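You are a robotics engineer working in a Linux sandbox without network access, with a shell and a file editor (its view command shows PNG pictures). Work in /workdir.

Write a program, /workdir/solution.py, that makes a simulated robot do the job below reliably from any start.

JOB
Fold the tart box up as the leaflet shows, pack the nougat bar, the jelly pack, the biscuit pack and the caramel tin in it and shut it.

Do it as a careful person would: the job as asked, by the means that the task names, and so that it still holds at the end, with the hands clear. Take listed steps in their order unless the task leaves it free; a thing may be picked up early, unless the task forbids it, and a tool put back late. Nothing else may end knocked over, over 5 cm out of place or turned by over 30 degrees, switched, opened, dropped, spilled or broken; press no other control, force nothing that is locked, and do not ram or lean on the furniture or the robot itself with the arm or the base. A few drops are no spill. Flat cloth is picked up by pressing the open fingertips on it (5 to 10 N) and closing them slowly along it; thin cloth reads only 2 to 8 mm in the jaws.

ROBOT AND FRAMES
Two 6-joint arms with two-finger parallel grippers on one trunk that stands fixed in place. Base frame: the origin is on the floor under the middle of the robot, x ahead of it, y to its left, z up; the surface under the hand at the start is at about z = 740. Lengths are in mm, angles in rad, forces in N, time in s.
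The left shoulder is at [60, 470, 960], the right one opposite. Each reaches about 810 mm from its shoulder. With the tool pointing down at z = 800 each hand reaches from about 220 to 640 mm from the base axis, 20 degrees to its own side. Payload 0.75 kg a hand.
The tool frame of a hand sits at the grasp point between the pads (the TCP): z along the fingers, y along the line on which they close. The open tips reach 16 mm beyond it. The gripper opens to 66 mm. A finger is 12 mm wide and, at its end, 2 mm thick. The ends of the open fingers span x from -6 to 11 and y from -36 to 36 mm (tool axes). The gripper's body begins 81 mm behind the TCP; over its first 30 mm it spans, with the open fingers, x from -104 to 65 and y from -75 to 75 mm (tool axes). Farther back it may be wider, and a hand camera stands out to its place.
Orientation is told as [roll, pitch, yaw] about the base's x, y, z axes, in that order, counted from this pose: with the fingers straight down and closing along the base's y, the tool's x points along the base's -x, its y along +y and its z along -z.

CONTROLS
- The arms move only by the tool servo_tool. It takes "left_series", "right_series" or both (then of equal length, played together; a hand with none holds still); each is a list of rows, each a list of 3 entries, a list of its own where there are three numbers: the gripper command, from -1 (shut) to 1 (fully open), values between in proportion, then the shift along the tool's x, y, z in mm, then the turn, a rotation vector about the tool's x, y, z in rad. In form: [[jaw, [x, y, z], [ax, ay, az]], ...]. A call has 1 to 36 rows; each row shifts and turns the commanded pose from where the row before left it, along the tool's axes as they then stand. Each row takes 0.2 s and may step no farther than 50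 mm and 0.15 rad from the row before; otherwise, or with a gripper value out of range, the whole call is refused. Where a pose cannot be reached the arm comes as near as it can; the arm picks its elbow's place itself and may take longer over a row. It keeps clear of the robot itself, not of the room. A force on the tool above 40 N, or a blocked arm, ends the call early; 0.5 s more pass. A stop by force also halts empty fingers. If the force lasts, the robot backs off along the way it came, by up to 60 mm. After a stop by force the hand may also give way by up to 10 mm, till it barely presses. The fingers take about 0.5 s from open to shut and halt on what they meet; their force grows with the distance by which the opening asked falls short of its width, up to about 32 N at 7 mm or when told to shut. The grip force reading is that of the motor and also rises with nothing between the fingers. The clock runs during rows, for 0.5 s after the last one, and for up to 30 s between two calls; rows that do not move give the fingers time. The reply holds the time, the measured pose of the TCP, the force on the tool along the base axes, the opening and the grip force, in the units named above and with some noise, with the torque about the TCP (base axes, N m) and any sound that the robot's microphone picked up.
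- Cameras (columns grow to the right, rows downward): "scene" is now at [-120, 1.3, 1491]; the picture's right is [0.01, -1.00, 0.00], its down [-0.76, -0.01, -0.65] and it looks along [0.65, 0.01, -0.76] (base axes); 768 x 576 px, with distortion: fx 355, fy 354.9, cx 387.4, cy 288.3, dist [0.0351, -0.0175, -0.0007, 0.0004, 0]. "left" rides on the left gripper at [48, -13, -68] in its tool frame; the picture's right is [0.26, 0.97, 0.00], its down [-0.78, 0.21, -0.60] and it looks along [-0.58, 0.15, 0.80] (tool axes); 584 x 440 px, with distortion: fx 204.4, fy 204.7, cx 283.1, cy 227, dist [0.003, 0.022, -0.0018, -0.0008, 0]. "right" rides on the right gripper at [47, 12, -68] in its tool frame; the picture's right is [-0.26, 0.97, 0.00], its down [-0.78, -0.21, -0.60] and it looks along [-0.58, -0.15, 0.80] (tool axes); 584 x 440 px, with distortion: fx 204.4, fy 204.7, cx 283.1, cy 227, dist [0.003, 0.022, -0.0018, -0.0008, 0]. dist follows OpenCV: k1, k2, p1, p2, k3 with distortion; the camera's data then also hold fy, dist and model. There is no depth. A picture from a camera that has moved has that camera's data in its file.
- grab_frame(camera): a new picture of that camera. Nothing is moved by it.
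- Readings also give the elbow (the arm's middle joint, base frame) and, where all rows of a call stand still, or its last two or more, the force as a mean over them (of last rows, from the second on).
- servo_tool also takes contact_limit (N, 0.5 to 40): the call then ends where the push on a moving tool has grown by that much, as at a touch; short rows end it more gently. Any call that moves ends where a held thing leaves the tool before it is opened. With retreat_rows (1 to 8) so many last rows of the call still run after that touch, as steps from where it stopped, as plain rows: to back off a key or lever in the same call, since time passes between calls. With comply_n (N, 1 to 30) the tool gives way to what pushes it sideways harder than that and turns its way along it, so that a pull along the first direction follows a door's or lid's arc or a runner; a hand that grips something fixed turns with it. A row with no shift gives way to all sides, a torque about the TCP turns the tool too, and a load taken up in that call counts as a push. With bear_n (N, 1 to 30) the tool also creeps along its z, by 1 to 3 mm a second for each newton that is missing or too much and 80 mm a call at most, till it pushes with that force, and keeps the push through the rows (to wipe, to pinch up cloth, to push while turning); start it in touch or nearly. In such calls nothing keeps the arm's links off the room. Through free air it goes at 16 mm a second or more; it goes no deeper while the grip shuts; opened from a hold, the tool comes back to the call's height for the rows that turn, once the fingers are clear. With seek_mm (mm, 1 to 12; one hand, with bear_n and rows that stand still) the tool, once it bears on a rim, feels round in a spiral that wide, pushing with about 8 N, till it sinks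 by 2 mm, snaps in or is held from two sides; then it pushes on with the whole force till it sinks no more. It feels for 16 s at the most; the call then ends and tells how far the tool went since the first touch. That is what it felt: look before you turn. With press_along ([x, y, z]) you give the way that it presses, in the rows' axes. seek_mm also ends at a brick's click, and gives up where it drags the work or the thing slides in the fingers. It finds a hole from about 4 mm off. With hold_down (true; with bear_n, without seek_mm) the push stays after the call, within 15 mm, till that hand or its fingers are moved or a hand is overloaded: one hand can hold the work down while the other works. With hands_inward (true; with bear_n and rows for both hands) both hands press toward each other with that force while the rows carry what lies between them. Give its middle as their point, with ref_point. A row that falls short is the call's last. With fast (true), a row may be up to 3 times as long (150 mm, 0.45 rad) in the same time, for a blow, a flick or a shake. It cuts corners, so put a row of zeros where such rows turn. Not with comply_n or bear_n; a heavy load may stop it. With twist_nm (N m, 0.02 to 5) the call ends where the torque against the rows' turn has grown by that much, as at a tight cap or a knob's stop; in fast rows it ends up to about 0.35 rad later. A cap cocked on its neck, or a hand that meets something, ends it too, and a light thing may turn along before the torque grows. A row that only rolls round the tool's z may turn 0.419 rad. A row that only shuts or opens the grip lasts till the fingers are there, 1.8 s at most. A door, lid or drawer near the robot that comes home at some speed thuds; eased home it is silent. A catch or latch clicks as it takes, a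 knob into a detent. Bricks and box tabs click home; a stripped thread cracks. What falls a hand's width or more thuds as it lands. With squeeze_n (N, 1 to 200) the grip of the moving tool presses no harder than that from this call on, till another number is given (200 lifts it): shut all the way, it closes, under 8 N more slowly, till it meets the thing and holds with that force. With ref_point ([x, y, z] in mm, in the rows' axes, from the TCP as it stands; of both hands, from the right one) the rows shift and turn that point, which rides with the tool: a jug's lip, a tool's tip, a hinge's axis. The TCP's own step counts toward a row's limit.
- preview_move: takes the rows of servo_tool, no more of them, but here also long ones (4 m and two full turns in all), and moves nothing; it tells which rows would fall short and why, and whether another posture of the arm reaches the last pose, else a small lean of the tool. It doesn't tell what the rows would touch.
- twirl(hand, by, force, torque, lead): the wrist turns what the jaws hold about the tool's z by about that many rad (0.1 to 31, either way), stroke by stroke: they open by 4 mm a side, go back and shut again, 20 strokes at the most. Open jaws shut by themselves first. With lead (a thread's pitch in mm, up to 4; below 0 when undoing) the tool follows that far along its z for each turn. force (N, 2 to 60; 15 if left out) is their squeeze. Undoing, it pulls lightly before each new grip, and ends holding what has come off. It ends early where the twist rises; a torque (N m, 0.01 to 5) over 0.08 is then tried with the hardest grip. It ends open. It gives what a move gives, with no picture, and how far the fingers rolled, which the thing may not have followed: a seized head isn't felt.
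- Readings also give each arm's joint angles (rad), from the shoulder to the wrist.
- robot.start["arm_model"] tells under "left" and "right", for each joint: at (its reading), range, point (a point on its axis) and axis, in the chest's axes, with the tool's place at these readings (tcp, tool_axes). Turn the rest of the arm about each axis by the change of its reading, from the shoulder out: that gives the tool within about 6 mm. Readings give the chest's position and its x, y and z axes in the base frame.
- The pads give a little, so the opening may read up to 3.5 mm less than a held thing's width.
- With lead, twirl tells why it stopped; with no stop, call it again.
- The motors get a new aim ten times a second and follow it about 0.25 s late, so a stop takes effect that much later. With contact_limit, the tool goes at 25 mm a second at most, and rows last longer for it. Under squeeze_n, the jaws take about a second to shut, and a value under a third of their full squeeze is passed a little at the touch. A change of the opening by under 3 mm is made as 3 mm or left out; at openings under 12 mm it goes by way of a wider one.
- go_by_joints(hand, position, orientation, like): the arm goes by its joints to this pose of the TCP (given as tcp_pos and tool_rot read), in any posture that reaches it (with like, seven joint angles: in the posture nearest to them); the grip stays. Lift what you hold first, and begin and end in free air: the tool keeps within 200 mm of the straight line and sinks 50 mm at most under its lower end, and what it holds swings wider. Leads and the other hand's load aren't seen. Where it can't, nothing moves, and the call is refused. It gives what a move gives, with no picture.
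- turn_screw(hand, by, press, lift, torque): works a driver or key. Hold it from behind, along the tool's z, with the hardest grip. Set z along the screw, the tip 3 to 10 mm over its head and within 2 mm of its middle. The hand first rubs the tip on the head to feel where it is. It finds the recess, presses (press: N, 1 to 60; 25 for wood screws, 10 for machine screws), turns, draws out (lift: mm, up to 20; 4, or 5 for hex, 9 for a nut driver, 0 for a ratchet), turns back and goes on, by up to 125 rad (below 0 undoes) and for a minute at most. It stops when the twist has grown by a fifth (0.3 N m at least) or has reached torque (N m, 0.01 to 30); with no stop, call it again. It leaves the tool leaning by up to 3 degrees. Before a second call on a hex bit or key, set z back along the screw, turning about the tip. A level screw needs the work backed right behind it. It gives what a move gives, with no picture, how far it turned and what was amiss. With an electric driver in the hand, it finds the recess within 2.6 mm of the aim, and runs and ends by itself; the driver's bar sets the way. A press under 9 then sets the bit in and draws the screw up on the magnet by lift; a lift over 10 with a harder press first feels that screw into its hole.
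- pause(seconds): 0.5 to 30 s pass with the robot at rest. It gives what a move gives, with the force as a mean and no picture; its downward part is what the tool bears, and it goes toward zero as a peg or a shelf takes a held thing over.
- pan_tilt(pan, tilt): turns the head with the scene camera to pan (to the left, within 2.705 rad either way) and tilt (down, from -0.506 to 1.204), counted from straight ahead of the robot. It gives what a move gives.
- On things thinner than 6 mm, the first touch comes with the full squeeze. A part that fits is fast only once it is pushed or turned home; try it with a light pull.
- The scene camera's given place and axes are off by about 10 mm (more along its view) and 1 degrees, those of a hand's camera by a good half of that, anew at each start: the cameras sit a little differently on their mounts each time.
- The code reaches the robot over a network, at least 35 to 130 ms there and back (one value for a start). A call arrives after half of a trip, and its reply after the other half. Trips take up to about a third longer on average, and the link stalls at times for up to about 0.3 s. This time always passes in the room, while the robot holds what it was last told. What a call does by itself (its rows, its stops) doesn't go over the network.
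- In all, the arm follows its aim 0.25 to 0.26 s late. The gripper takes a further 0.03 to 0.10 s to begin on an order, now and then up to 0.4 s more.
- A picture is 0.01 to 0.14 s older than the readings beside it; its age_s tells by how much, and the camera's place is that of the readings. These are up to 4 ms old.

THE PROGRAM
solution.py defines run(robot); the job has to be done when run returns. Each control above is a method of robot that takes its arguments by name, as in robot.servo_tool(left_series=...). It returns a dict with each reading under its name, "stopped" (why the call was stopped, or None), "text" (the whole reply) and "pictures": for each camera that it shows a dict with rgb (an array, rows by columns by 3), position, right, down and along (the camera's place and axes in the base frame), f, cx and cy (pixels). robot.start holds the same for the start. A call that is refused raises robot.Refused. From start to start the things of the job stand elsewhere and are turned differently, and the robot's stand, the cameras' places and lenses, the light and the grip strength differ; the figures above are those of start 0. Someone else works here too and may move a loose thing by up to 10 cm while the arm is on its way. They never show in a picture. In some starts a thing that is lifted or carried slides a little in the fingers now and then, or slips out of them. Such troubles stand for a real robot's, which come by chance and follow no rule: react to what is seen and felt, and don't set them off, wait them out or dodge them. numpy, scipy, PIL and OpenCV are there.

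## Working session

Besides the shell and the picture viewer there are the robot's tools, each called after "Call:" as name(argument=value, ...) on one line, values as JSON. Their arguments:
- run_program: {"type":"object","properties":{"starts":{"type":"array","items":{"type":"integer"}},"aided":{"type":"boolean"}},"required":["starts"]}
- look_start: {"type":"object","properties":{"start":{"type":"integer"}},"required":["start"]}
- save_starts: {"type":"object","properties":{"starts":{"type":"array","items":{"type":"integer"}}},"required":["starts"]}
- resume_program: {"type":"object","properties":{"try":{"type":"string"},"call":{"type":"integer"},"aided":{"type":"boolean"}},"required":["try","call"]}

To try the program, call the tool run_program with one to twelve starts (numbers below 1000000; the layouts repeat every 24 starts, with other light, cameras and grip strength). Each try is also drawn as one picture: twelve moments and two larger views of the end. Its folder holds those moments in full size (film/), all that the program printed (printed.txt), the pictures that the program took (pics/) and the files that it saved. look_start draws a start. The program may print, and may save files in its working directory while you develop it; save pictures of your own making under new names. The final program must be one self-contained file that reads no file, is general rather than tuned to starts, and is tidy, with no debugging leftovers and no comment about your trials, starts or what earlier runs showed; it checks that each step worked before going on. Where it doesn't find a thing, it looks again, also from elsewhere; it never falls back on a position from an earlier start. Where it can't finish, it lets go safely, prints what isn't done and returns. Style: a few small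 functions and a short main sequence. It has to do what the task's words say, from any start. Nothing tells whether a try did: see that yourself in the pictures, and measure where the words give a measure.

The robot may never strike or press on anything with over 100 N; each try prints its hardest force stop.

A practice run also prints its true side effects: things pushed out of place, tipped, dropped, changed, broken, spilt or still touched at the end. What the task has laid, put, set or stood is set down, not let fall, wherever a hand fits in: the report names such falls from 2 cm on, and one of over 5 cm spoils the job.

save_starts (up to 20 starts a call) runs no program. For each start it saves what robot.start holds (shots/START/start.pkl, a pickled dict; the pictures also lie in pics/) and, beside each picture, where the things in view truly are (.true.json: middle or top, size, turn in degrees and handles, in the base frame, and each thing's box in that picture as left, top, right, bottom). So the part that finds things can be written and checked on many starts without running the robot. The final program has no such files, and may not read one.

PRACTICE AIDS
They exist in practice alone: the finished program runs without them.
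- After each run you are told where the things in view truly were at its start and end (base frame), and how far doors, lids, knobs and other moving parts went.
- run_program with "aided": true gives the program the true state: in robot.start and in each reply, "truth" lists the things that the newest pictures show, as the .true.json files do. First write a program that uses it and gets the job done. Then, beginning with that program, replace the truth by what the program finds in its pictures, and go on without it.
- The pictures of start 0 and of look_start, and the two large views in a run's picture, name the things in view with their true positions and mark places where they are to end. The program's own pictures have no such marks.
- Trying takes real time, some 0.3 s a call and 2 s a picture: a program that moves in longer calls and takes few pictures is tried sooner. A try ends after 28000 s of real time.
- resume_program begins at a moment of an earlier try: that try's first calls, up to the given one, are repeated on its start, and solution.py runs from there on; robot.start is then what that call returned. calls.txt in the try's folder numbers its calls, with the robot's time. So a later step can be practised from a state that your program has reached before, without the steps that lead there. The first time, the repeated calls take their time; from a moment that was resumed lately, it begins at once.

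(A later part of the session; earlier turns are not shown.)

```bash
cd /workdir; for f in dbg lib vis bundle dry mont; do echo "#### $f"; cat dev/$f.py; done; echo; cat solution.py; echo; cat runs/024_start21/solution.py
```

```text
#### dbg
import pickle,os,glob
from core import *
np.set_printoptions(precision=1,suppress=True,linewidth=200)
MID={'':(0,0),'back wall':(0,117.3),'front wall':(0,-117.3),'inner wall':(0,-174.6),'lid':(0,229.2),'lid flap':(0,336.7),'wall top':(0,-146.2),'left back ear':(-112,116.7),'right back ear':(112,116.7),'left front ear':(-112.1,-117.5),'right front ear':(112.1,-117.5),'left lid wing':(-101.9,232.7),'right lid wing':(101.9,232.7),'left side':(-112.2,0),'right side':(112.2,0)}
class Dev(Rig):
    def __init__(s,robot,start=None,resume=None):
        s.T={}; s.n=0; s.fresh={}
        if resume:
            run,tag=resume; D=pickle.load(open(glob.glob(f'/workdir/runs/{run}*/{tag}.pkl')[0],'rb')); now=robot.start
            s.robot=robot; s.left=Arm(s,'left',D['start']); s.right=Arm(s,'right',D['start']); s.arms=s.left,s.right
            for a in s.arms: a.__dict__.update(D[a.name])
            s.T=D['T']; s.n=D['n']-1; s.start=D['start']; s.keep=D['keep']; s.take(now); s.heard=''
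        else:
            super().__init__(robot); s.start={k:v for k,v in robot.start.items() if k!='pictures'}; s.keep={}; s.take(robot.start); s.n=0
            X=pickle.load(open('/workdir/dev/calib.pkl','rb'))
            for a in s.arms:
                if (start,a.name) in X: a.offset=X[start,a.name][0][:6]
    def take(s,r):
        s.n+=1
        if 'truth' in r: s.fresh={t['name']:t for t in r['truth']}; s.T.update(s.fresh)
        ex=[l[:170] for l in r.get('text','').split('\n') if not l.startswith(('time_s','left_','right_','chest','head pan','stops so far')) and 'joints allow' not in l and l and 'left_tcp_pos' in r and s.n>1 and 'picture' not in l]
        if ex: print('  !!',s.n,ex)
        return super().take(r)
    def save(s,tag):
        D={a.name:{k:v for k,v in a.__dict__.items() if k!='rig'} for a in s.arms}; D.update(T=s.T,n=s.n,start=s.start,keep=s.keep)
        pickle.dump(D,open(tag+'.pkl','wb')); print('SAVED',tag,'call',s.n)
    def angle(s,name): return s.T['tart box '+name]['now']
    def box(s):
        b=s.T['tart box']; a=[];w=[]
        for k,m in MID.items():
            t=s.fresh.get(('tart box '+k).strip())
            if t and (not k or t['centre'][2]<743 and all(abs(s.T.get('tart box '+j,{}).get('now',0))<3 for j in MID if j and (j==k or (j[-4:]=='side' and k.endswith('ear') and j[0]==k[0])))): a.append(m); w.append(t['centre'][:2])
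        a=np.array(a,float);w=np.array(w)
        if len(a)<3: return Frame(b['centre'],b['yaw'])
        a0=a-a.mean(0); b0=w-w.mean(0); yaw=np.degrees(np.arctan2((a0[:,0]*b0[:,1]-a0[:,1]*b0[:,0]).sum(),(a0*b0).sum()))
        return Frame(w.mean(0)-turn(UP,yaw)[:2,:2]@a.mean(0),yaw)
    def state(s):
        b=s.T['tart box']; sh=lambda k:''.join(w[0] for w in k[9:].split())
        return f"box {b['centre'][0]:.0f},{b['centre'][1]:.0f},{b['centre'][2]:.0f} {b['yaw']:.0f} t{b['tilt']} "+' '.join(f"{sh(k)}{'=' if k in s.fresh else '~'}{v['now']:.0f}" for k,v in sorted(s.T.items()) if 'now' in v and abs(v['now'])>0.9)
    def show(s,a,tag=''):
        B=Frame(s.T['tart box']['centre'],s.T['tart box']['yaw']); p,R=a.pose
        print(f'[{s.n}] {tag} {a.name[0]}',B.local(p),'e',(p-a.goal[0])@B.R,'%.1f'%np.degrees(np.linalg.norm(rotvec(R@a.goal[1].T))),'F',np.round(a.force@B.R).astype(int),'w',a.width,s.state())
#### lib
import numpy as np, cv2, pickle
from scipy.spatial.transform import Rotation as Rot
np.set_printoptions(precision=1,suppress=True,linewidth=200)
R0=np.diag([-1.,1,-1])
Z=np.array([0,0,1.])
def V(*a): return np.array(a,float)
def unit(v): v=np.asarray(v,float); return v/np.linalg.norm(v)
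def rot(rpy): return Rot.from_euler('xyz',rpy).as_matrix()@R0
def rpy(R): return Rot.from_matrix(R@R0).as_euler('xyz')
def turn(axis,a): return Rot.from_rotvec(unit(axis)*a).as_matrix()
def frame(z,y):
    z=unit(z); y=np.asarray(y,float); y=unit(y-z*(y@z)); return np.column_stack([np.cross(y,z),y,z])
SH={'left':V(60,470,960),'right':V(60,-470,960)}
class Rig:
    def __init__(s,robot):
        s.robot=robot; s.last=robot.start; s.cmd={}; s.jaw={}; s.n=0; s.log=[]
        for h in('left','right'):
            s.cmd[h]=s.pose(h); s.jaw[h]=float(np.clip(s.last[h+'_grip_width']/33-1,-1,1))
    def pose(s,h): return V(*s.last[h+'_tcp_pos']),rot(s.last[h+'_tool_rot'])
    def rows(s,h,way,step=30,ang=0.12):
        p,R=s.cmd[h]; out=[]; jaw=s.jaw[h]
        for w in way:
            q,Q=np.asarray(w[0],float),w[1]
            if len(w)>2: jaw=w[2]
            rv=Rot.from_matrix(R.T@Q).as_rotvec()
            n=int(max(1,np.ceil(np.linalg.norm(q-p)/step-1e-6),np.ceil(np.linalg.norm(rv)/ang-1e-6)))
            d=(q-p)/n
            for i in range(n):
                out.append([jaw,(R.T@d).tolist(),(rv/n).tolist()]); R=R@Rot.from_rotvec(rv/n).as_matrix()
            p,R=q,Q
        return out,(p,R),jaw
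    def go(s,h,*way,step=30,ang=0.12,**kw):
        rows,end,jaw=s.rows(h,way,step,ang)
        for i in range(0,len(rows),36):
            r=s.robot.servo_tool(**{h+'_series':rows[i:i+36]},**kw); s.n+=1; s.last=r
            ex=[l for l in r['text'].split('\n') if not l.startswith(('time_s','left_','right_','chest','head pan')) and 'joints allow' not in l]
            if ex or r['stopped']: print('  !!',s.n,r['stopped'],ex)
            if r['stopped']: break
        s.cmd[h]=end; s.jaw[h]=jaw
        return r
    def show(s,h,tag=''):
        p,R=s.pose(h); q,Q=s.cmd[h]; r=s.last
        print(f'[{s.n}] {tag} {h} p',p,'p-cmd',p-q,'drot',np.degrees(Rot.from_matrix(R@Q.T).as_rotvec()),'F',V(*r[h+'_wrist_force']),'w',r[h+'_grip_width'],r[h+'_grasp_force'])
    def pic(s,cam):
        r=s.robot.grab_frame(camera=cam); s.n+=1
        s.truth={t['name']:t for t in r.get('truth',[])}
        return r['pictures'][cam]
    def angles(s,tag=''):
        t={t['name']:t for t in s.last.get('truth',[])}
        b=t.get('tart box')
        print(f'[{s.n}] {tag}',(b['centre'],b['yaw'],b['tilt']) if b else None,{k[9:]:v['now'] for k,v in t.items() if 'now' in v and abs(v['now'])>0.5})
def lean(h,p,tilt,roll=0.):
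    """tool leaning outward from its shoulder"""
    d=np.asarray(p,float)-SH[h]; d[2]=0; d=unit(d)
    R=frame(d*np.sin(tilt)-Z*np.cos(tilt),np.cross(Z,d))
    return R@turn(Z,roll)
def KD(c): return np.array([[c['f'],0,c['cx']],[0,c.get('fy',c['f']),c['cy']],[0,0,1]]),np.array(c['dist'],float)
def CR(c): return np.column_stack([c['right'],c['down'],c['along']]).astype(float)
def project(c,P):
    K,D=KD(c); X=(np.asarray(P,float).reshape(-1,3)-np.asarray(c['position']))@CR(c)
    x=X[:,0]/X[:,2]; y=X[:,1]/X[:,2]; r2=x*x+y*y; k=1+D[0]*r2+D[1]*r2*r2
    u=K[0,0]*(x*k+2*D[2]*x*y+D[3]*(r2+2*x*x))+K[0,2]; v=K[1,1]*(y*k+D[2]*(r2+2*y*y)+2*D[3]*x*y)+K[1,2]
    u[(X[:,2]<1)|(r2>6)]=-1e4
    return np.column_stack([u,v])
def rays(c,uv):
    K,D=KD(c); n=cv2.undistortPoints(np.asarray(uv,float).reshape(-1,1,2),K,D).reshape(-1,2)
    return np.column_stack([n,np.ones(len(n))])@CR(c).T
def onplane(c,uv,z):
    d=rays(c,uv); p=np.asarray(c['position'],float); return p+d*((z-p[2])/d[:,2])[:,None]
def ortho(c,x0,x1,y0,y1,z,s=1.):
    xs=np.arange(x1,x0,-s); ys=np.arange(y1,y0,-s); X,Y=np.meshgrid(xs,ys,indexing='ij')
    uv=project(c,np.stack([X,Y,np.full_like(X,z,dtype=float)],-1)).reshape(*X.shape,2).astype(np.float32)
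    return cv2.remap(c['rgb'],uv[...,0],uv[...,1],cv2.INTER_CUBIC)
def loadpic(path):
    import json
    c=json.load(open(path.replace('.png','.json'))); c={k:(np.array(v) if isinstance(v,list) else v) for k,v in c.items()}
    c['rgb']=cv2.imread(path)[...,::-1].copy(); return c
IDX=[0,1,3,4,5,6]
def rodr(a,t):
    K=np.array([[0,-a[2],a[1]],[a[2],0,-a[0]],[-a[1],a[0],0]]); return np.eye(3)+np.sin(t)*K+(1-np.cos(t))*K@K
class Kin:
    def __init__(s,start,h):
        m=start['arm_model'][h]; c=V(*start['chest position'])
        s.q0=np.array(m['at'])[IDX]; s.pt=np.array(m['point'])[IDX]+c; s.ax=np.array([unit(a) for a in np.array(m['axis'])[IDX]])
        s.lim=np.array(m['range'])[IDX]; s.p0=V(*m['tcp'])+c; s.R0=Rot.from_matrix(np.array(m['tool_axes']).T).as_matrix()
    def fk(s,q,full=False):
        R=np.eye(3); t=np.zeros(3); P=[];A=[]
        for a,p,d in zip(s.ax,s.pt,q-s.q0):
            P.append(R@p+t); A.append(R@a); Q=rodr(a,d); t=t+R@(p-Q@p); R=R@Q
        p=R@s.p0+t; R=R@s.R0
        if not full: return p,R
        P=np.array(P);A=np.array(A)
        return p,R,np.vstack([np.cross(A,p-P).T,A.T]),P
    def ik(s,p,R,q):
        q=np.array(q,float); W=V(1,1,1,200,200,200)
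        for i in range(60):
            a,A,J,_=s.fk(q,True); e=np.r_[p-a,Rot.from_matrix(R@A.T).as_rotvec()]*W
            if np.abs(e).max()<0.01: break
            J=J*W[:,None]; d=np.linalg.solve(J.T@J+4*np.eye(6),J.T@e); q=np.clip(q+d*min(1,0.3/np.abs(d).max()),*s.lim.T)
        return q,np.linalg.norm(e)
def joints(r,h): return np.array(r[h+'_joint angles'])[IDX]
class Box:
    def __init__(s,c,yaw): s.c=V(c[0],c[1],740); s.R=turn(Z,np.radians(yaw))
    def p(s,x,y,z): return s.c+s.R@V(x,y,z)
    def d(s,x,y,z): return s.R@V(x,y,z)
    def inv(s,p): return s.R.T@(p-s.c)
def tip(p,R,off=(0,0,16)): return (np.asarray(p,float)-R@V(*off),R)
#### vis
import sys; sys.path.insert(0,'/workdir/dev')
from lib import *
from scipy.ndimage import map_coordinates, gaussian_filter
from scipy.optimize import least_squares
T=2.7
HALF=[(0,-199.7),(27,-199.7),(27,-202.7),(60,-202.7),(60,-199.7),(82,-199.7),(82,-149.5),(86.5,-149.5),(86.5,-147),(125,-147),(136.5,-130),(136.5,-88.2),(138,-88.2),(138,88.2),
 (136.5,88.2),(136.5,128),(125,146),(86.5,146),(82,146),(100,152),(115,170),(125,195),(125,293),(82,308),(82,315.8),(78,315.8),(66,357.6),(0,357.6)]
def outline(half=HALF): return np.array(half[:-1]+[(-x,y) for x,y in half[::-1][:-1]],float)
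def samples(poly,step=6,minlen=14):
    P=[];N=[];I=[]
    for i,(a,b) in enumerate(zip(poly,np.roll(poly,-1,0))):
        L=np.linalg.norm(b-a)
        if L<minlen: continue
        t=(b-a)/L
        for s in np.linspace(3,L-3,max(2,int(L/step))): P.append(a+t*s); N.append((t[1],-t[0])); I.append(i)
    return np.array(P),np.array(N),np.array(I)
def feat(rgb):
    im=cv2.GaussianBlur(rgb.astype(np.float32),(0,0),0.7)
    return im[...,0]-im[...,2], im.sum(2)/3
def moved(c,x):
    R=Rot.from_rotvec(x[3:]).as_matrix(); d=dict(c); d['position']=c['position']+x[:3]
    for k in('right','down','along'): d[k]=R@c[k]
    return d
def fitflat(c,B,poly=None,ranges=(30,14,6,3)):
    P,N,I=samples(outline() if poly is None else poly); f,g=feat(c['rgb']); x=np.zeros(6); H,W=f.shape
    Nw=np.c_[N,0*N[:,0]]@B.R.T
    for rg in ranges:
        cc=moved(c,x); Pw=B.c+np.c_[P,0*P[:,0]]@B.R.T
        Pw[:,2]+=np.where(((cc['position']-Pw)*Nw).sum(1)>0,T*0.5,T)
        u=project(cc,Pw); t=project(cc,Pw+np.cross(Z,Nw))-u; n=np.c_[t[:,1],-t[:,0]]; n/=np.linalg.norm(n,axis=1)[:,None]+1e-9
        n*=np.sign(((project(cc,Pw+Nw)-u)*n).sum(1))[:,None]
        s=np.arange(-rg-3,rg+3.01,0.5); S=u[:,None]+s[None,:,None]*n[:,None]
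        F=map_coordinates(f,[S[...,1],S[...,0]],order=1,cval=np.nan); 
        a=F[:,:-12];b=F[:,12:]; gr=F[:,4:-8]-F[:,8:-4]
        ok=(a>25)&(b<-8); sc=np.where(ok,gr,-1); sc[np.isnan(sc)]=-1; j=sc.argmax(1); good=sc.max(1)>15
        ii=np.arange(len(j)); jm=np.clip(j,1,gr.shape[1]-2); y0,y1,y2=gr[ii,jm-1],gr[ii,jm],gr[ii,jm+1]
        off=s[6:-6][jm]+np.clip(np.nan_to_num(0.25*(y0-y2)/(y0-2*y1+y2-1e-9)),-.25,.25); tgt=u+off[:,None]*n
        if good.sum()<25: return None
        fun=lambda x: np.r_[((project(moved(c,x),Pw[good])-tgt[good])*n[good]).sum(1),x[:3]/30,x[3:]/0.1]
        r=least_squares(fun,x,loss='cauchy',f_scale=max(0.5,rg/8),x_scale=[1,1,1,.005,.005,.005]); x=r.x
    cc=moved(c,x); res=r.fun[:-6]
    cov=np.linalg.inv(r.jac.T@r.jac)*0.25
    back=np.array([B.inv(onplane(cc,[t],z)[0]) for t,z in zip(tgt[good],Pw[good][:,2])])[:,:2]
    return dict(x=x,c=cc,res=res,n=good.sum(),cov=cov,back=back,I=I[good],d=((back-P[good])*N[good]).sum(1),P=P[good])
def truebox(truth):
    Tn={t['name']:t for t in truth}; M={'tart box':(0,0),'tart box back wall':(0,117.3),'tart box front wall':(0,-117.3),'tart box inner wall':(0,-174.6),'tart box lid':(0,229.2),'tart box lid flap':(0,336.7),'tart box wall top':(0,-146.2),
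      'tart box left back ear':(-112,116.7),'tart box right back ear':(112,116.7),'tart box left front ear':(-112.1,-117.5),'tart box right front ear':(112.1,-117.5),'tart box left lid wing':(-101.9,232.7),'tart box right lid wing':(101.9,232.7),'tart box left side':(-112.2,0),'tart box right side':(112.2,0)}
    a=np.array([M[k] for k in M if k in Tn]); b=np.array([Tn[k]['centre'][:2] for k in M if k in Tn]); a0=a-a.mean(0); b0=b-b.mean(0)
    yaw=np.arctan2((a0[:,0]*b0[:,1]-a0[:,1]*b0[:,0]).sum(),(a0*b0).sum()); R=turn(Z,yaw)[:2,:2]
    return Box(b.mean(0)-R@a.mean(0),np.degrees(yaw))
#### bundle
from vis import *
from scipy.optimize import least_squares
def mountof(c,pose):
    p,R=pose; return R.T@(c['position']-p),R.T@CR(c)
def camat(c,p,R): d=dict(c); d['position']=p; d['right'],d['down'],d['along']=R.T; return d
def edges(f,cc,Pw,Tw,Nw,rg,hi=25,lo=-8):
    u=project(cc,Pw); t=project(cc,Pw+Tw)-u; n=np.c_[t[:,1],-t[:,0]]; n/=np.linalg.norm(n,axis=1)[:,None]+1e-9
    n*=np.sign(((project(cc,Pw+Nw)-u)*n).sum(1))[:,None]
    s=np.arange(-rg-3,rg+3.01,0.5); S=u[:,None]+s[None,:,None]*n[:,None]
    F=map_coordinates(f,[S[...,1],S[...,0]],order=1,cval=np.nan)
    gr=F[:,4:-8]-F[:,8:-4]; sc=np.where((F[:,:-12]>hi)&(F[:,12:]<lo),gr,-1); sc[np.isnan(sc)]=-1; j=sc.argmax(1); good=sc.max(1)>15
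    ii=np.arange(len(j)); jm=np.clip(j,1,gr.shape[1]-2); y0,y1,y2=gr[ii,jm-1],gr[ii,jm],gr[ii,jm+1]
    off=s[6:-6][jm]+np.clip(np.nan_to_num(0.25*(y0-y2)/(y0-2*y1+y2-1e-9)),-.25,.25)
    return good,(u+off[:,None]*n)[good],n[good]
def fitarm(k,L,B,poly,zface=0.5,x=None,ranges=(40,25,12,6,3,3),seg=None):
    P,N,I=samples(poly); Nw=np.c_[N,0*N[:,0]]@B.R.T; P0=B.c+np.c_[P,0*P[:,0]]@B.R.T
    if seg is not None: P0=P0+Nw*seg[I][:,None]
    m=[mountof(l['pic'],l['pose']) for l in L]; mp=np.mean([a for a,b in m],0); mR=Rot.from_matrix([b for a,b in m]).mean().as_matrix()
    def cam(l,x):
        p,R=k.fk(l['qb']+x[:6]); p0,R0_=k.fk(l['qb']); p=p+l['pose'][0]-p0
        return camat(l['pic'],p+R@(mp+x[6:9]),R@Rot.from_rotvec(x[9:12]).as_matrix()@mR)
    sd=np.r_[.02,.02,.02,.05,.05,.05,4,4,4,.008,.008,.008]; x=np.zeros(12) if x is None else x
    fs=[feat(l['pic']['rgb'])[0] for l in L]
    for rg in ranges:
        M=[]
        for l,f in zip(L,fs):
            cc=cam(l,x); Pw=P0.copy(); face=((cc['position']-Pw)*Nw).sum(1)>0; Pw[:,2]+=np.where(face,T*zface,T)
            good,t,n=edges(f,cc,Pw,np.cross(Z,Nw),Nw,rg); M.append((l,Pw[good],t,n,I[good],Nw[good],face[good]))
        fun=lambda x: np.concatenate([((project(cam(l,x),Pw)-t)*n).sum(1) for l,Pw,t,n,*_ in M])
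        w=1
        for it in range(3):
            r=fun(x); J=np.column_stack([(fun(x+np.eye(12)[i]*sd[i]*1e-3)-r)/1e-3 for i in range(12)])
            w=1/(1+(r/max(0.7,rg/5))**2)/9
            x=x-sd*np.linalg.solve((J.T*w)@J+np.eye(12),(J.T*w)@r+x/sd)
    back=[]
    for l,Pw,t,n,I_,Nn,face in M:
        if len(t)==0: continue
        cc=cam(l,x); d=rays(cc,t); Q=cc['position']+d*((Pw[:,2]-cc['position'][2])/d[:,2])[:,None]
        v=cc['position']-Pw; back.append(np.c_[I_,((Q-Pw)*Nn).sum(1),face,(v*Nn).sum(1)/v[:,2],np.linalg.norm(v,axis=1)])
    per=[np.median(np.abs(((project(cam(l,x),Pw)-t)*n).sum(1))) if len(t) else 0 for l,Pw,t,n,*_ in M]
    return x,fun(x),np.vstack(back),np.sqrt(np.diag(np.linalg.inv((J.T*w)@J+np.eye(12))))*sd,(mp,mR),per
if __name__=='__main__':
    poly=outline(); seg=np.zeros(len(poly)); X={}
    for it in range(2):
        allb=[]
        for s in (8,21,4):
            D=pickle.load(open(f'runs/009_start{s}/log.pkl','rb')); B=truebox(D['start']['truth'])
            for h in SH:
                k=Kin(D['start'],h); L=[l for l in D['log'] if l['h']==h and 'pic' in l and 'qb' in l]
                x,r,b,sd,m,per=fitarm(k,L,B,poly,x=X.get((s,h),(None,))[0],seg=seg,**(dict(ranges=(4,3)) if it else {})); X[s,h]=(x,m); allb.append(b)
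                print(s,h,len(r),'med %.2f'%np.median(abs(r)),'off',np.degrees(x[:6]),'mount',x[6:9],np.degrees(x[9:]),'sd',sd[6:9],np.array(per))
        b=np.vstack(allb); b=b[b[:,4]<330]; n=len(poly)
        for i in range(n//2+1):
            m=(b[:,0]==i)|(b[:,0]==n-1-i)
            if m.sum()>5:
                d=np.median(b[m,1]); seg[i]+=d
                if i!=n-1-i: seg[n-1-i]+=d
                if it: print(poly[i],poly[i+1],m.sum(),'%.2f'%seg[i],end='; ')
        for lo,hi in ((-3,-1),(-1,-.4),(-.4,0),(0,.4),(.4,1),(1,3)):
            m=(b[:,3]>lo)&(b[:,3]<hi); print(lo,hi,m.sum(),'%.2f'%np.median(b[m,1]),end=' | ')
        print()
    pickle.dump(X,open('dev/calib.pkl','wb'))
#### dry
import sys,pickle,runpy; sys.path.insert(0,'/workdir/dev')
import core,dbg,builtins,os
class Dummy:
    start={}
    def __getattr__(s,k): return lambda **a:{'text':'','stopped':None,'pictures':{'scene':None,'left':None,'right':None}}
def play(s,paths,**o):
    for a,p in paths.items(): a.rows(p); a.q=a.aim.copy(); a.width=max(a.opening,0); a.grip=5
    s.n+=1
core.Rig.play=play; dbg.Dev.save=lambda s,t:None
r=Dummy()
if len(sys.argv)>1: r.start=pickle.load(open(f'/workdir/shots/{sys.argv[1]}/start.pkl','rb'))
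say=builtins.print; builtins.print=lambda *a,**k:None
runpy.run_path('/workdir/solution.py')['run'](r); say('dry run fine')
#### mont
import cv2,numpy as np,sys,glob,os
# mont.py run cols scale [filter] [from] [to]
run,cols,sc=sys.argv[1],int(sys.argv[2]),float(sys.argv[3])
flt=sys.argv[4] if len(sys.argv)>4 else ''
lo=int(sys.argv[5]) if len(sys.argv)>5 else 1; hi=int(sys.argv[6]) if len(sys.argv)>6 else 99999
d=sorted(glob.glob(f'runs/{run}*'))[-1]
fs=sorted([f for f in glob.glob(d+'/pics/*.png') if any(k in os.path.basename(f) for k in flt.split(',')) and lo<=int(os.path.basename(f).split('_')[0])<=hi],key=lambda f:int(os.path.basename(f).split('_')[0]))
ims=[]
for f in fs:
    im=cv2.imread(f)
    if 'scene' in f:
        x0,y0,w=[int(v) for v in os.environ.get('CROP','192,144,384').split(',')]
        im=cv2.resize(im[y0:y0+w*3//4,x0:x0+w],(584,440),interpolation=cv2.INTER_CUBIC)
    else: im=cv2.rotate(im,cv2.ROTATE_180)
    im=cv2.resize(im,None,fx=sc,fy=sc,interpolation=cv2.INTER_AREA if sc<1 else cv2.INTER_CUBIC)
    cv2.putText(im,os.path.basename(f)[:-4],(5,18),0,0.6,(0,0,255),2); ims.append(im)
while len(ims)%cols: ims.append(ims[0]*0)
cv2.imwrite('view/a.png',np.vstack([np.hstack(ims[i:i+cols]) for i in range(0,len(ims),cols)]))
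print(len(fs))

import sys; sys.path.insert(0,'/workdir/dev')
from job import *
def run(robot):
    g=Dev(robot,resume=('076','ajar')); F,H=g.left,g.right; B=g.box()
    lower_lid(g,H,True); tuck(g,F,H)

import sys; sys.path.insert(0,'/workdir/dev')
from dbg import *
def park(a):
    s=np.sign(a.shoulder[1]); a.fly(vec(330,s*400,950),attitude(-UP,vec(0,1,0),vec(1,0,0)),66)
def drag(g,F,H,B,C):
    def poses(B,z): return {a:(B.at(0,y,z),attitude(B.way(0,-np.sign(y)*.6,-.8),B.way(1,0,0),UP)) for a,y in ((F,-110),(H,130))}
    g.play({a:a.swing(*w,66) for a,w in poses(B,80).items()})
    g.play({a:a.line([w,(poses(B,5)[a][0],),(None,None,None,-UP*7)],10) for a,w in poses(B,20).items()})
    steps=[Frame(B.centre+(C.centre-B.centre)*t,B.yaw+((C.yaw-B.yaw+180)%360-180)*t) for t in np.linspace(0,1,15)[1:]]
    g.play({a:a.line([poses(S,5)[a] for S in steps],50) for a in (F,H)})
    g.play({a:a.line([(None,None,None,UP*0),poses(C,90)[a]]) for a in (F,H)})
def rolled(hinge,out,back,inset,tilt,width,press,housing):
    R=attitude(out*sin(tilt)-UP*cos(tilt),out,housing); half=(out*cos(tilt)+UP*sin(tilt))*width/2
    return hinge-out*inset+half,R,width,np.r_[-UP*press,np.cross(-half,-UP*press)]
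def run(robot):
    g=Dev(robot,21); F,H=g.left,g.right
    drag(g,F,H,g.box(),Frame((430,85),180)); park(H); g.picture('scene'); print(g.state()); g.save('dragged')
    B=g.box(); out=B.way(1,0,0); hinge=B.at(86.5,-40,3); hs=B.way(0,1,0)
    way=lambda inset,tilt,w,press: rolled(hinge,out,0,inset,tilt,w,press,hs)
    p,R,_,_=way(10,-2.7,66,0); F.fly(p+UP*60,R,66); F.go((p+UP*10,),step=15); F.go(way(10,-2.7,66,0),(None,None,None,-UP*8),step=3); g.show(F,'down')
    F.go((None,None,0),squeeze_n=18); g.show(F,'shut'); w=F.width; ins=10-(66-w)/2
    for t in (-2.7,5,10,15,20,30,40,48):
        p,R,_,L=way(ins,t,F.width,24); F.go((p,R,0,L),angle=2,step=3); g.show(F,t)
    F.go((None,None,66),(None,None,None,UP*0),(F.goal[0]+UP*60,),squeeze_n=200); g.show(F,'off')
    for stage in (2,3,4):
        hinge=g.box().at(86.5,-40,3); a=g.angle('right side'); ins=66-4-(51.5*cos(a)+3*sin(a)); ins=min(ins,36)
        p,R,_,_=way(ins,0,66,0); F.go((p+UP*70,R,66)); F.go((p+UP*10,),step=15); F.go(way(ins,0,66,0),way(ins,0,66,20),step=3); g.show(F,f'stage {stage} inset {ins:.0f}')
        for t in (15,30,45):
            ways=[]
            for u in np.linspace(t-12,t,5):
                w=min(66,ins*cos(u)+np.sqrt(42**2-(ins*sin(u))**2)); ways.append(way(ins,u,w,20))
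            F.go(*ways); g.show(F,t)
        for th in (90,110,125,140):
            w1=(ins*sin(th)+3)/sin(th-45)
            if w1<14: break
            F.go(*[way(ins,45,u,20) for u in np.linspace(w,w1,4)[1:]]); w=w1; g.show(F,f'th {th}')
        if stage==4: g.take(robot.pause(seconds=25)); g.show(F,'dwell')
        F.go(*[way(ins,45,u,10) for u in np.linspace(w,66,6)[1:]],way(ins,20,66,0),(way(ins,20,66,0)[0]+UP*70,)); g.show(F,'off')
    for i in range(2): g.take(robot.pause(seconds=20)); print(g.state())
```

```bash
cd /workdir; ls runs | tail -30; ls shots shots/21 shots/21/pics; cat shots/21/pics/000_scene.true.json | head -c 5000; cat runs/009_start21/solution.py
```

```text
051_start21
052_start21
053_start21
054_start21
055_start21
056_start21
057_start21
058_start21
059_start21
060_start21
061_start21
062_start21
063_start21
064_start21
065_start21
066_start21
067_start21
068_start21
069_start21
070_start21
071_start21
072_start21
073_start21
074_start21
075_start21
076_start21
077_start21
078_start21
079_start21
080_start21
shots:
0
1
10
11
12
13
14
15
16
17
18
19
2
20
21
22
23
24
25
26
3
4
48
5
6
7
8
9

shots/21:
pics
start.pkl

shots/21/pics:
000_left.json
000_left.png
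000_left.true.json
000_right.json
000_right.png
000_right.true.json
000_scene.json
000_scene.png
000_scene.true.json
{"time_s": 0.0, "things": [{"name": "tart box", "centre": [459.0, 6.0, 741.0], "size": [173.0, 183.0, 3.0], "yaw": -170.0, "tilt": 0, "foot_top_z": [740.0, 743.0], "box": [319, 217, 392, 277]}, {"name": "nougat bar", "centre": [436.0, 375.0, 749.0], "size": [85.0, 28.0, 18.0], "yaw": -77.0, "tilt": 0, "foot_top_z": [740.0, 758.0], "box": [208, 255, 243, 274]}, {"name": "tart box inside", "top": [459.0, 4.0, 743.0], "size": [146.0, 146.0], "yaw": -170.0}, {"name": "jelly pack", "centre": [598.0, 345.0, 749.0], "size": [65.0, 45.0, 18.0], "yaw": -168.0, "tilt": 0, "foot_top_z": [740.0, 758.0], "box": [233, 210, 251, 232]}, {"name": "biscuit pack", "centre": [491.0, -494.0, 749.0], "size": [62.0, 48.0, 18.0], "yaw": -168.0, "tilt": 0, "foot_top_z": [740.0, 758.0], "box": [500, 207, 525, 228]}, {"name": "caramel tin", "centre": [323.0, -387.0, 749.0], "size": [51.0, 51.0, 18.0], "yaw": 152.0, "tilt": 0, "foot_top_z": [740.0, 758.0], "box": [486, 256, 506, 274]}, {"name": "tart box right back ear", "centre": [368.0, -128.0, 741.0], "handles": [[376.0, -149.0, 741.0]], "moves": "turns", "axis": [-0.99, -0.17, 0.0], "pivot": [363.0, -100.0, 741.0], "now": 0.0, "shut_open": [90.0, 0.0], "box": [392, 256, 415, 273]}, {"name": "tart box right front ear", "centre": [328.0, 102.0, 741.0], "handles": [[328.0, 126.0, 741.0]], "moves": "turns", "axis": [0.99, 0.17, 0.0], "pivot": [332.0, 73.0, 741.0], "now": -0.0, "shut_open": [90.0, 0.0], "box": [311, 277, 336, 294]}, {"name": "tart box right side", "centre": [348.0, -13.0, 741.0], "moves": "turns", "axis": [-0.17, 0.99, 0.0], "pivot": [373.0, -9.0, 741.0], "now": 0.0, "shut_open": [90.0, 0.0], "box": [332, 260, 397, 291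]}, {"name": "tart box wall top", "centre": [434.0, 150.0, 741.0], "moves": "turns", "axis": [0.99, 0.17, 0.0], "pivot": [434.0, 146.0, 741.0], "now": -0.0, "shut_open": [90.0, 0.0], "box": [300, 236, 312, 281]}, {"name": "tart box inner wall", "centre": [429.0, 178.0, 741.0], "handles": [[426.0, 195.0, 741.0]], "moves": "turns", "axis": [0.99, 0.17, 0.0], "pivot": [433.0, 153.0, 741.0], "now": 0.0, "shut_open": [90.0, 0.0], "box": [284, 236, 311, 285]}, {"name": "tart box front wall", "centre": [439.0, 121.0, 741.0], "moves": "turns", "axis": [0.99, 0.17, 0.0], "pivot": [443.0, 96.0, 741.0], "now": -0.0, "shut_open": [90.0, 0.0], "box": [302, 231, 331, 282]}, {"name": "tart box right lid wing", "centre": [398.0, -241.0, 741.0], "handles": [[385.0, -255.0, 741.0]], "moves": "turns", "axis": [-0.17, 0.99, 0.0], "pivot": [417.0, -234.0, 741.0], "now": 0.0, "shut_open": [90.0, 0.0], "box": [411, 241, 461, 261]}, {"name": "tart box back wall", "centre": [479.0, -110.0, 741.0], "moves": "turns", "axis": [-0.99, -0.17, 0.0], "pivot": [474.0, -84.0, 741.0], "now": -0.0, "shut_open": [90.0, 0.0], "box": [376, 214, 409, 260]}, {"name": "tart box lid", "centre": [498.0, -220.0, 741.0], "moves": "turns", "axis": [-0.99, -0.17, 0.0], "pivot": [483.0, -135.0, 741.0], "now": 0.0, "shut_open": [90.0, 0.0], "box": [392, 203, 463, 254]}, {"name": "tart box left front ear", "centre": [549.0, 141.0, 741.0], "handles": [[535.0, 161.0, 741.0]], "moves": "turns", "axis": [0.99, 0.17, 0.0], "pivot": [555.0, 112.0, 741.0], "now": -0.0, "shut_open": [90.0, 0.0], "box": [298, 220, 320, 236]}]}import sys; sys.path.insert(0,'/workdir/dev')
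from lib import *
def run(robot):
    g=Rig(robot); log=[]; K={h:Kin(robot.start,h) for h in SH}; rng=np.random.default_rng(int(robot.start['left_tcp_pos'][0]*10))
    park={'left':V(300,430,1000),'right':V(300,-430,1000)}
    for h in SH: g.go(h,(park[h],R0,1))
    pics=[]
    for tilt in (0.85,): 
        robot.pan_tilt(pan=0,tilt=tilt); pics.append(g.pic('scene'))
    for h,sg in (('left',1),('right',-1)):
        k=K[h]; n=0
        while n<16:
            P=V(rng.uniform(300,540),sg*rng.uniform(-60,260),rng.uniform(810,880))
            R=lean(h,P,rng.uniform(0.0,0.9)); R=turn(Z,rng.uniform(-0.7,0.7))@R@turn(Z,rng.uniform(-0.8,0.8))
            q0=joints(g.last,h); q,e=k.ik(P,R,q0)
            if e>0.5 or q[2]<0.5 or abs(q[3])>1.4 or q[4]<0.15: continue
            rows,_,_=g.rows(h,[(P,R)])
            if 'every row' not in robot.preview_move(**{h+'_series':rows})['text']: continue
            g.go(h,(P,R)); n+=1
            for rep in range(3):
                qa=k.ik(*g.pose(h),joints(g.last,h))[0]; qc=k.ik(*g.cmd[h],qa)[0]
                d=rng.choice([-1,1],6)*V(.025,.055,.035,.06,.04,.06)
                tg=k.fk(qc+d)
                if tg[0][2]<800: d[1]*=-1; tg=k.fk(qc+d)
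                rows,_,_=g.rows(h,[tg],step=10)
                if 'every row' not in robot.preview_move(**{h+'_series':rows})['text']: continue
                g.go(h,tg,step=10)
                qb=k.ik(*g.pose(h),joints(g.last,h))[0]
                log.append(dict(h=h,qa=qa,qb=qb,qc=qc+d,d=d,F=g.last[h+'_wrist_force'],T=g.last[h+'_ft_torque'],pose=g.pose(h)))
            log[-1]['pic']=g.pic(h)
        for jaw in (0.3,-0.3,-1,1):
            g.go(h,(*g.cmd[h],jaw)); log.append(dict(h=h,jaw=g.last[h+'_grip_width'],pose=g.pose(h),pic=g.pic(h)))
        g.go(h,(park[h],R0))
    pickle.dump(dict(log=log,start=robot.start,scene=pics),open('log.pkl','wb'))
```

```bash
cd /workdir; rm -f view/a.png; python3 - <<'E'
import cv2,numpy as np
ims=[cv2.imread(f'shots/{s}/pics/000_scene.png')[110:380,150:630] for s in range(24)]
for s,im in enumerate(ims): cv2.putText(im,str(s),(5,20),0,0.7,(0,0,255),2)
cv2.imwrite('view/a.png',np.vstack([np.hstack(ims[i:i+4]) for i in range(0,24,4)]))
E
```

```text
(no output)
```

View /workdir/view/a.png

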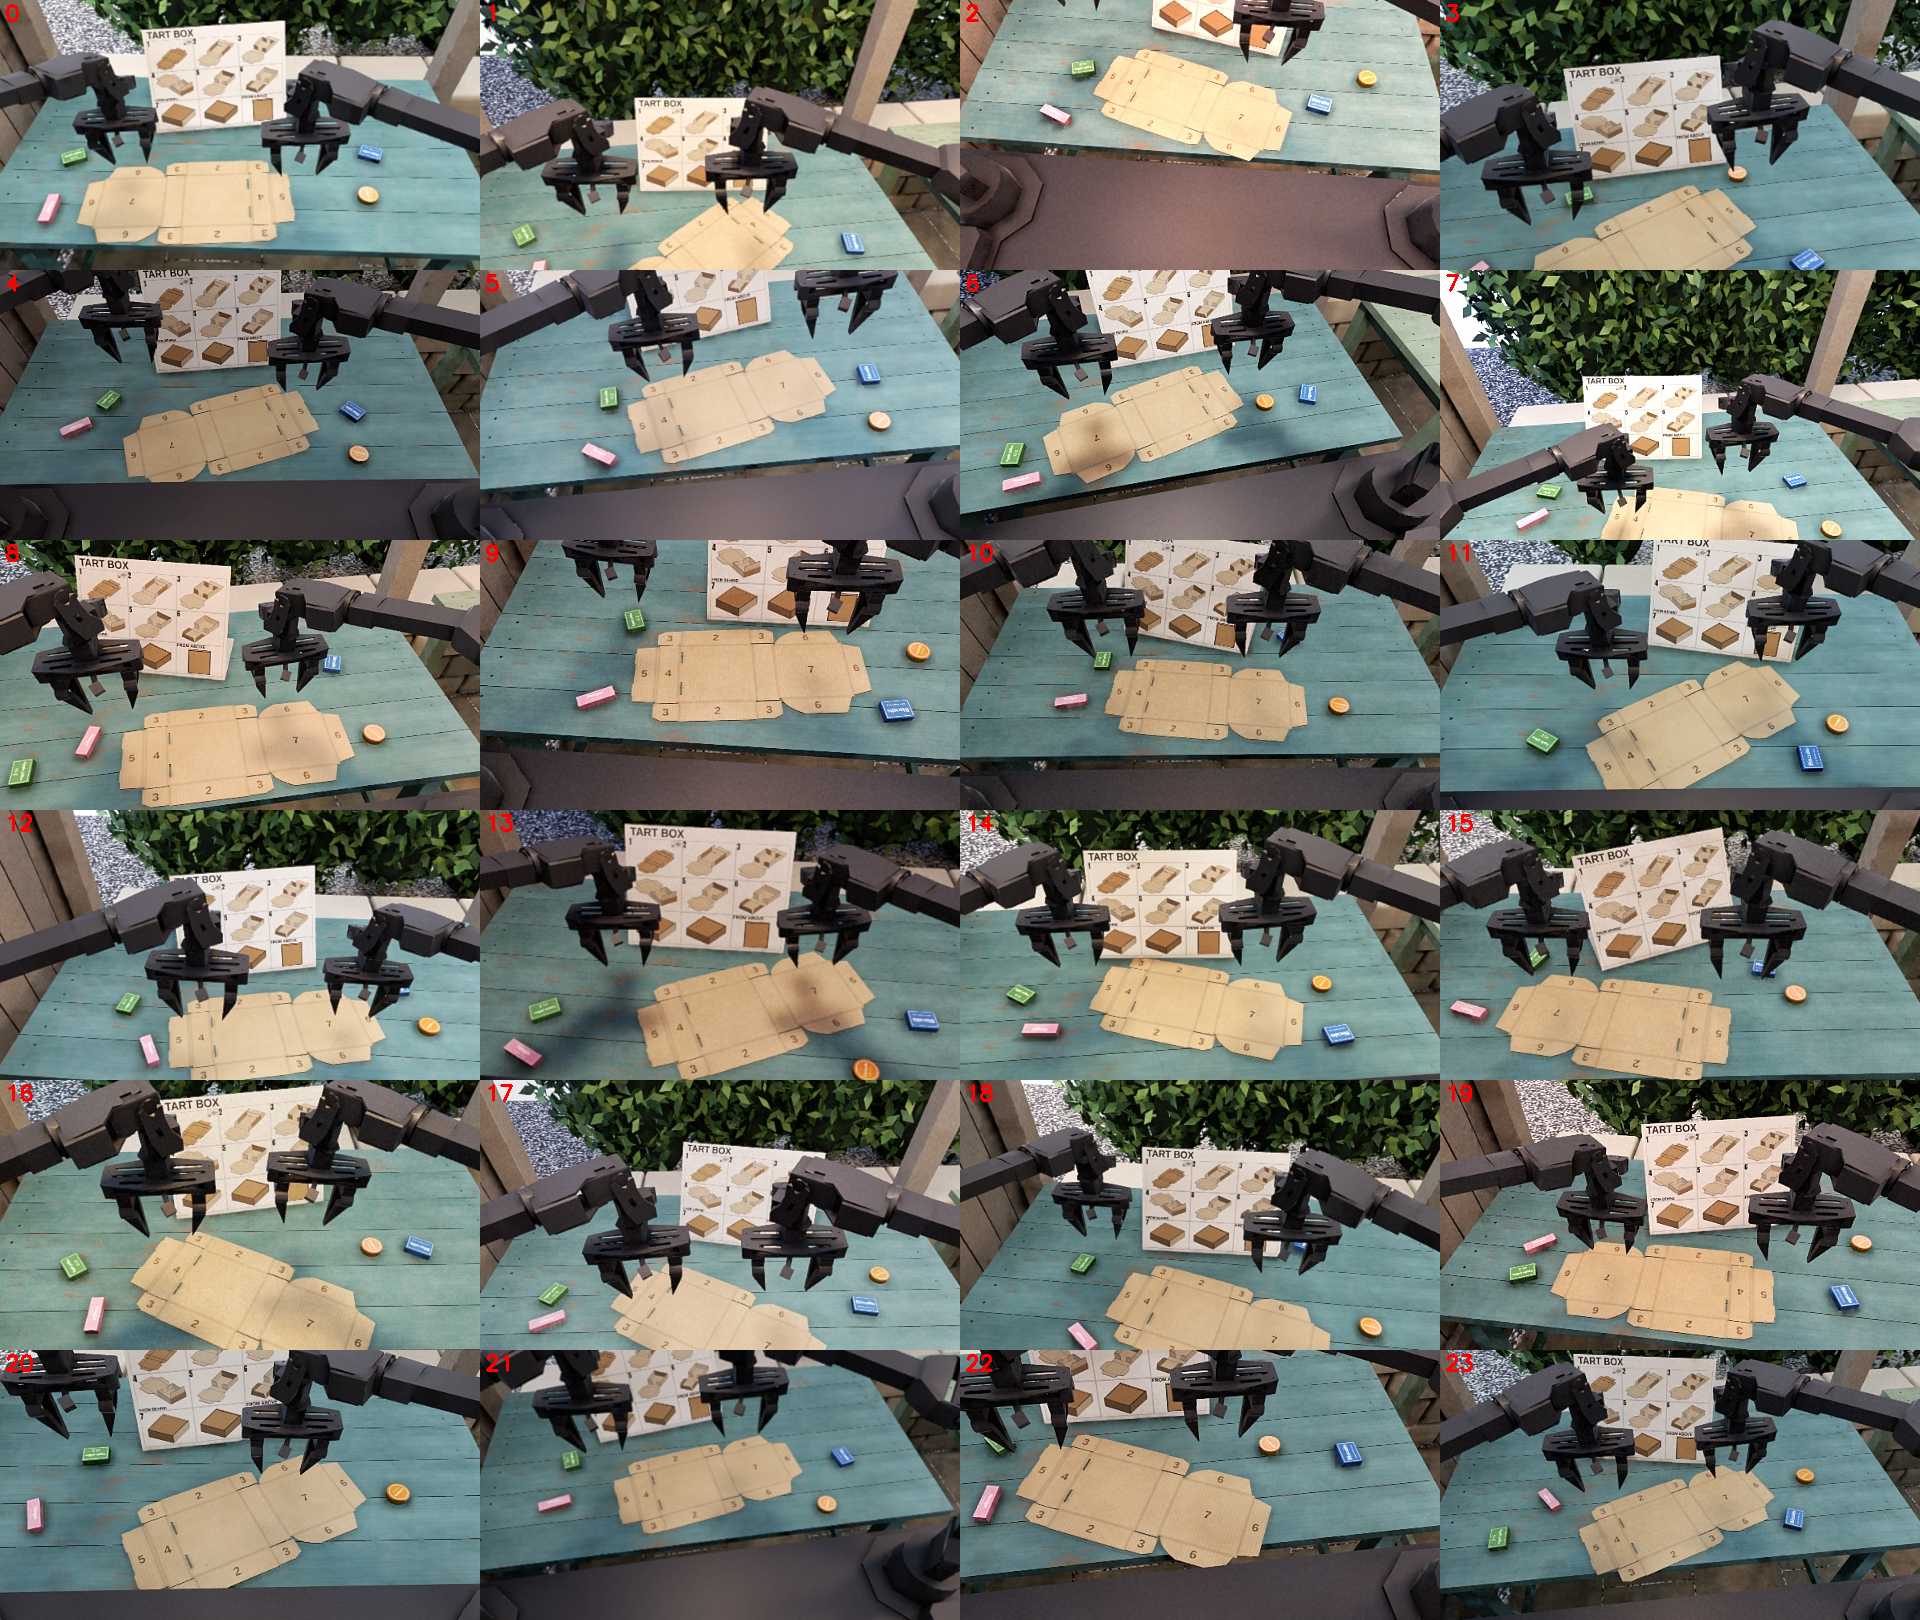

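```bash
cd /workdir; python3 - <<'E'
import json,numpy as np
for s in range(24):
    T={}
    for c in('left','right','scene'):
        T.update({t['name']:t for t in json.load(open(f'shots/{s}/pics/000_{c}.true.json'))['things']})
    b=T.get('tart box'); 
    print(s,b['centre'][:2],b['yaw'],*[ (k.split()[0],T[k]['centre'][:2],T[k]['yaw']) for k in T if not k.startswith('tart box')])
E
```

```text
0 [458.0, 90.0] 4.0 ('nougat', [407.0, 524.0], -177.0) ('jelly', [594.0, 523.0], -63.0) ('biscuit', [632.0, -351.0], 68.0) ('caramel', [473.0, -312.0], 2.0)
1 [408.0, -85.0] 36.0 ('nougat', [368.0, 412.0], -174.0) ('jelly', [507.0, 488.0], -146.0) ('biscuit', [373.0, -444.0], 171.0) ('caramel', [277.0, -291.0], 119.0)
2 [452.0, 146.0] 163.0 ('nougat', [346.0, 442.0], -114.0) ('jelly', [517.0, 403.0], 106.0) ('biscuit', [440.0, -291.0], -106.0) ('caramel', [543.0, -436.0], 107.0)
3 [469.0, -102.0] 23.0 ('nougat', [428.0, 348.0], -46.0) ('jelly', [639.0, 118.0], 105.0) ('biscuit', [348.0, -394.0], 114.0) ('caramel', [661.0, -319.0], -85.0)
4 [409.0, -28.0] 17.0 ('nougat', [403.0, 474.0], 122.0) ('jelly', [504.0, 400.0], -31.0) ('biscuit', [449.0, -349.0], 43.0) ('caramel', [296.0, -332.0], -113.0)
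5 [444.0, 1.0] -166.0 ('nougat', [320.0, 274.0], -121.0) ('jelly', [499.0, 262.0], 6.0) ('biscuit', [505.0, -462.0], -2.0) ('caramel', [343.0, -436.0], 125.0)
6 [479.0, -74.0] 15.0 ('nougat', [313.0, 328.0], -83.0) ('jelly', [400.0, 358.0], -10.0) ('biscuit', [451.0, -483.0], 154.0) ('caramel', [445.0, -345.0], 5.0)
7 [447.0, -69.0] 164.0 ('nougat', [514.0, 347.0], -58.0) ('jelly', [620.0, 321.0], -109.0) ('biscuit', [566.0, -494.0], -79.0) ('caramel', [367.0, -515.0], 131.0)
8 [411.0, -15.0] 179.0 ('nougat', [474.0, 265.0], 162.0) ('jelly', [404.0, 405.0], -178.0) ('biscuit', [661.0, -417.0], 159.0) ('caramel', [392.0, -438.0], 29.0)
9 [457.0, 70.0] -174.0 ('nougat', [357.0, 340.0], -63.0) ('jelly', [605.0, 298.0], 22.0) ('biscuit', [369.0, -336.0], 100.0) ('caramel', [543.0, -415.0], -26.0)
10 [451.0, 57.0] 174.0 ('nougat', [430.0, 361.0], -80.0) ('jelly', [586.0, 295.0], 179.0) ('biscuit', [676.0, -292.0], -151.0) ('caramel', [402.0, -385.0], -108.0)
11 [364.0, 1.0] -150.0 ('nougat', [649.0, 242.0], -46.0) ('jelly', [344.0, 315.0], 61.0) ('biscuit', [291.0, -323.0], 0.0) ('caramel', [387.0, -412.0], -37.0)
12 [474.0, 25.0] -168.0 ('nougat', [396.0, 262.0], -151.0) ('jelly', [547.0, 360.0], 169.0) ('biscuit', [669.0, -408.0], -169.0) ('caramel', [523.0, -454.0], 134.0)
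13 [424.0, 20.0] -156.0 ('nougat', [274.0, 447.0], -116.0) ('jelly', [390.0, 443.0], 121.0) ('biscuit', [442.0, -425.0], 91.0) ('caramel', [296.0, -276.0], -14.0)
14 [488.0, 29.0] 162.0 ('nougat', [406.0, 351.0], 85.0) ('jelly', [526.0, 427.0], -123.0) ('biscuit', [336.0, -389.0], 98.0) ('caramel', [503.0, -398.0], 138.0)
15 [456.0, 55.0] -11.0 ('nougat', [504.0, 494.0], 70.0) ('jelly', [686.0, 372.0], -26.0) ('biscuit', [635.0, -263.0], -104.0) ('caramel', [536.0, -326.0], -154.0)
16 [389.0, 23.0] 153.0 ('nougat', [311.0, 297.0], -179.0) ('jelly', [449.0, 378.0], 36.0) ('biscuit', [497.0, -487.0], 60.0) ('caramel', [501.0, -366.0], -164.0)
17 [436.0, 80.0] 152.0 ('nougat', [411.0, 443.0], 115.0) ('jelly', [498.0, 456.0], -27.0) ('biscuit', [439.0, -395.0], -100.0) ('caramel', [547.0, -472.0], 115.0)
18 [426.0, 71.0] 166.0 ('nougat', [325.0, 316.0], 51.0) ('jelly', [565.0, 393.0], 167.0) ('biscuit', [725.0, -263.0], 156.0) ('caramel', [425.0, -392.0], 75.0)
19 [470.0, 46.0] -1.0 ('nougat', [563.0, 490.0], -50.0) ('jelly', [452.0, 492.0], 114.0) ('biscuit', [479.0, -322.0], -164.0) ('caramel', [675.0, -399.0], 127.0)
20 [360.0, 37.0] -157.0 ('nougat', [408.0, 453.0], -163.0) ('jelly', [594.0, 347.0], 95.0) ('biscuit', [686.0, -253.0], -45.0) ('caramel', [451.0, -390.0], 131.0)
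21 [459.0, 6.0] -170.0 ('nougat', [436.0, 375.0], -77.0) ('jelly', [598.0, 345.0], -168.0) ('biscuit', [491.0, -494.0], -168.0) ('caramel', [323.0, -387.0], 152.0)
22 [443.0, 106.0] 155.0 ('nougat', [430.0, 373.0], 167.0) ('jelly', [609.0, 369.0], -142.0) ('biscuit', [474.0, -460.0], 1.0) ('caramel', [524.0, -278.0], -152.0)
23 [449.0, -7.0] -160.0 ('nougat', [569.0, 300.0], 36.0) ('jelly', [440.0, 415.0], -175.0) ('biscuit', [419.0, -392.0], -25.0) ('caramel', [580.0, -477.0], 119.0)
```

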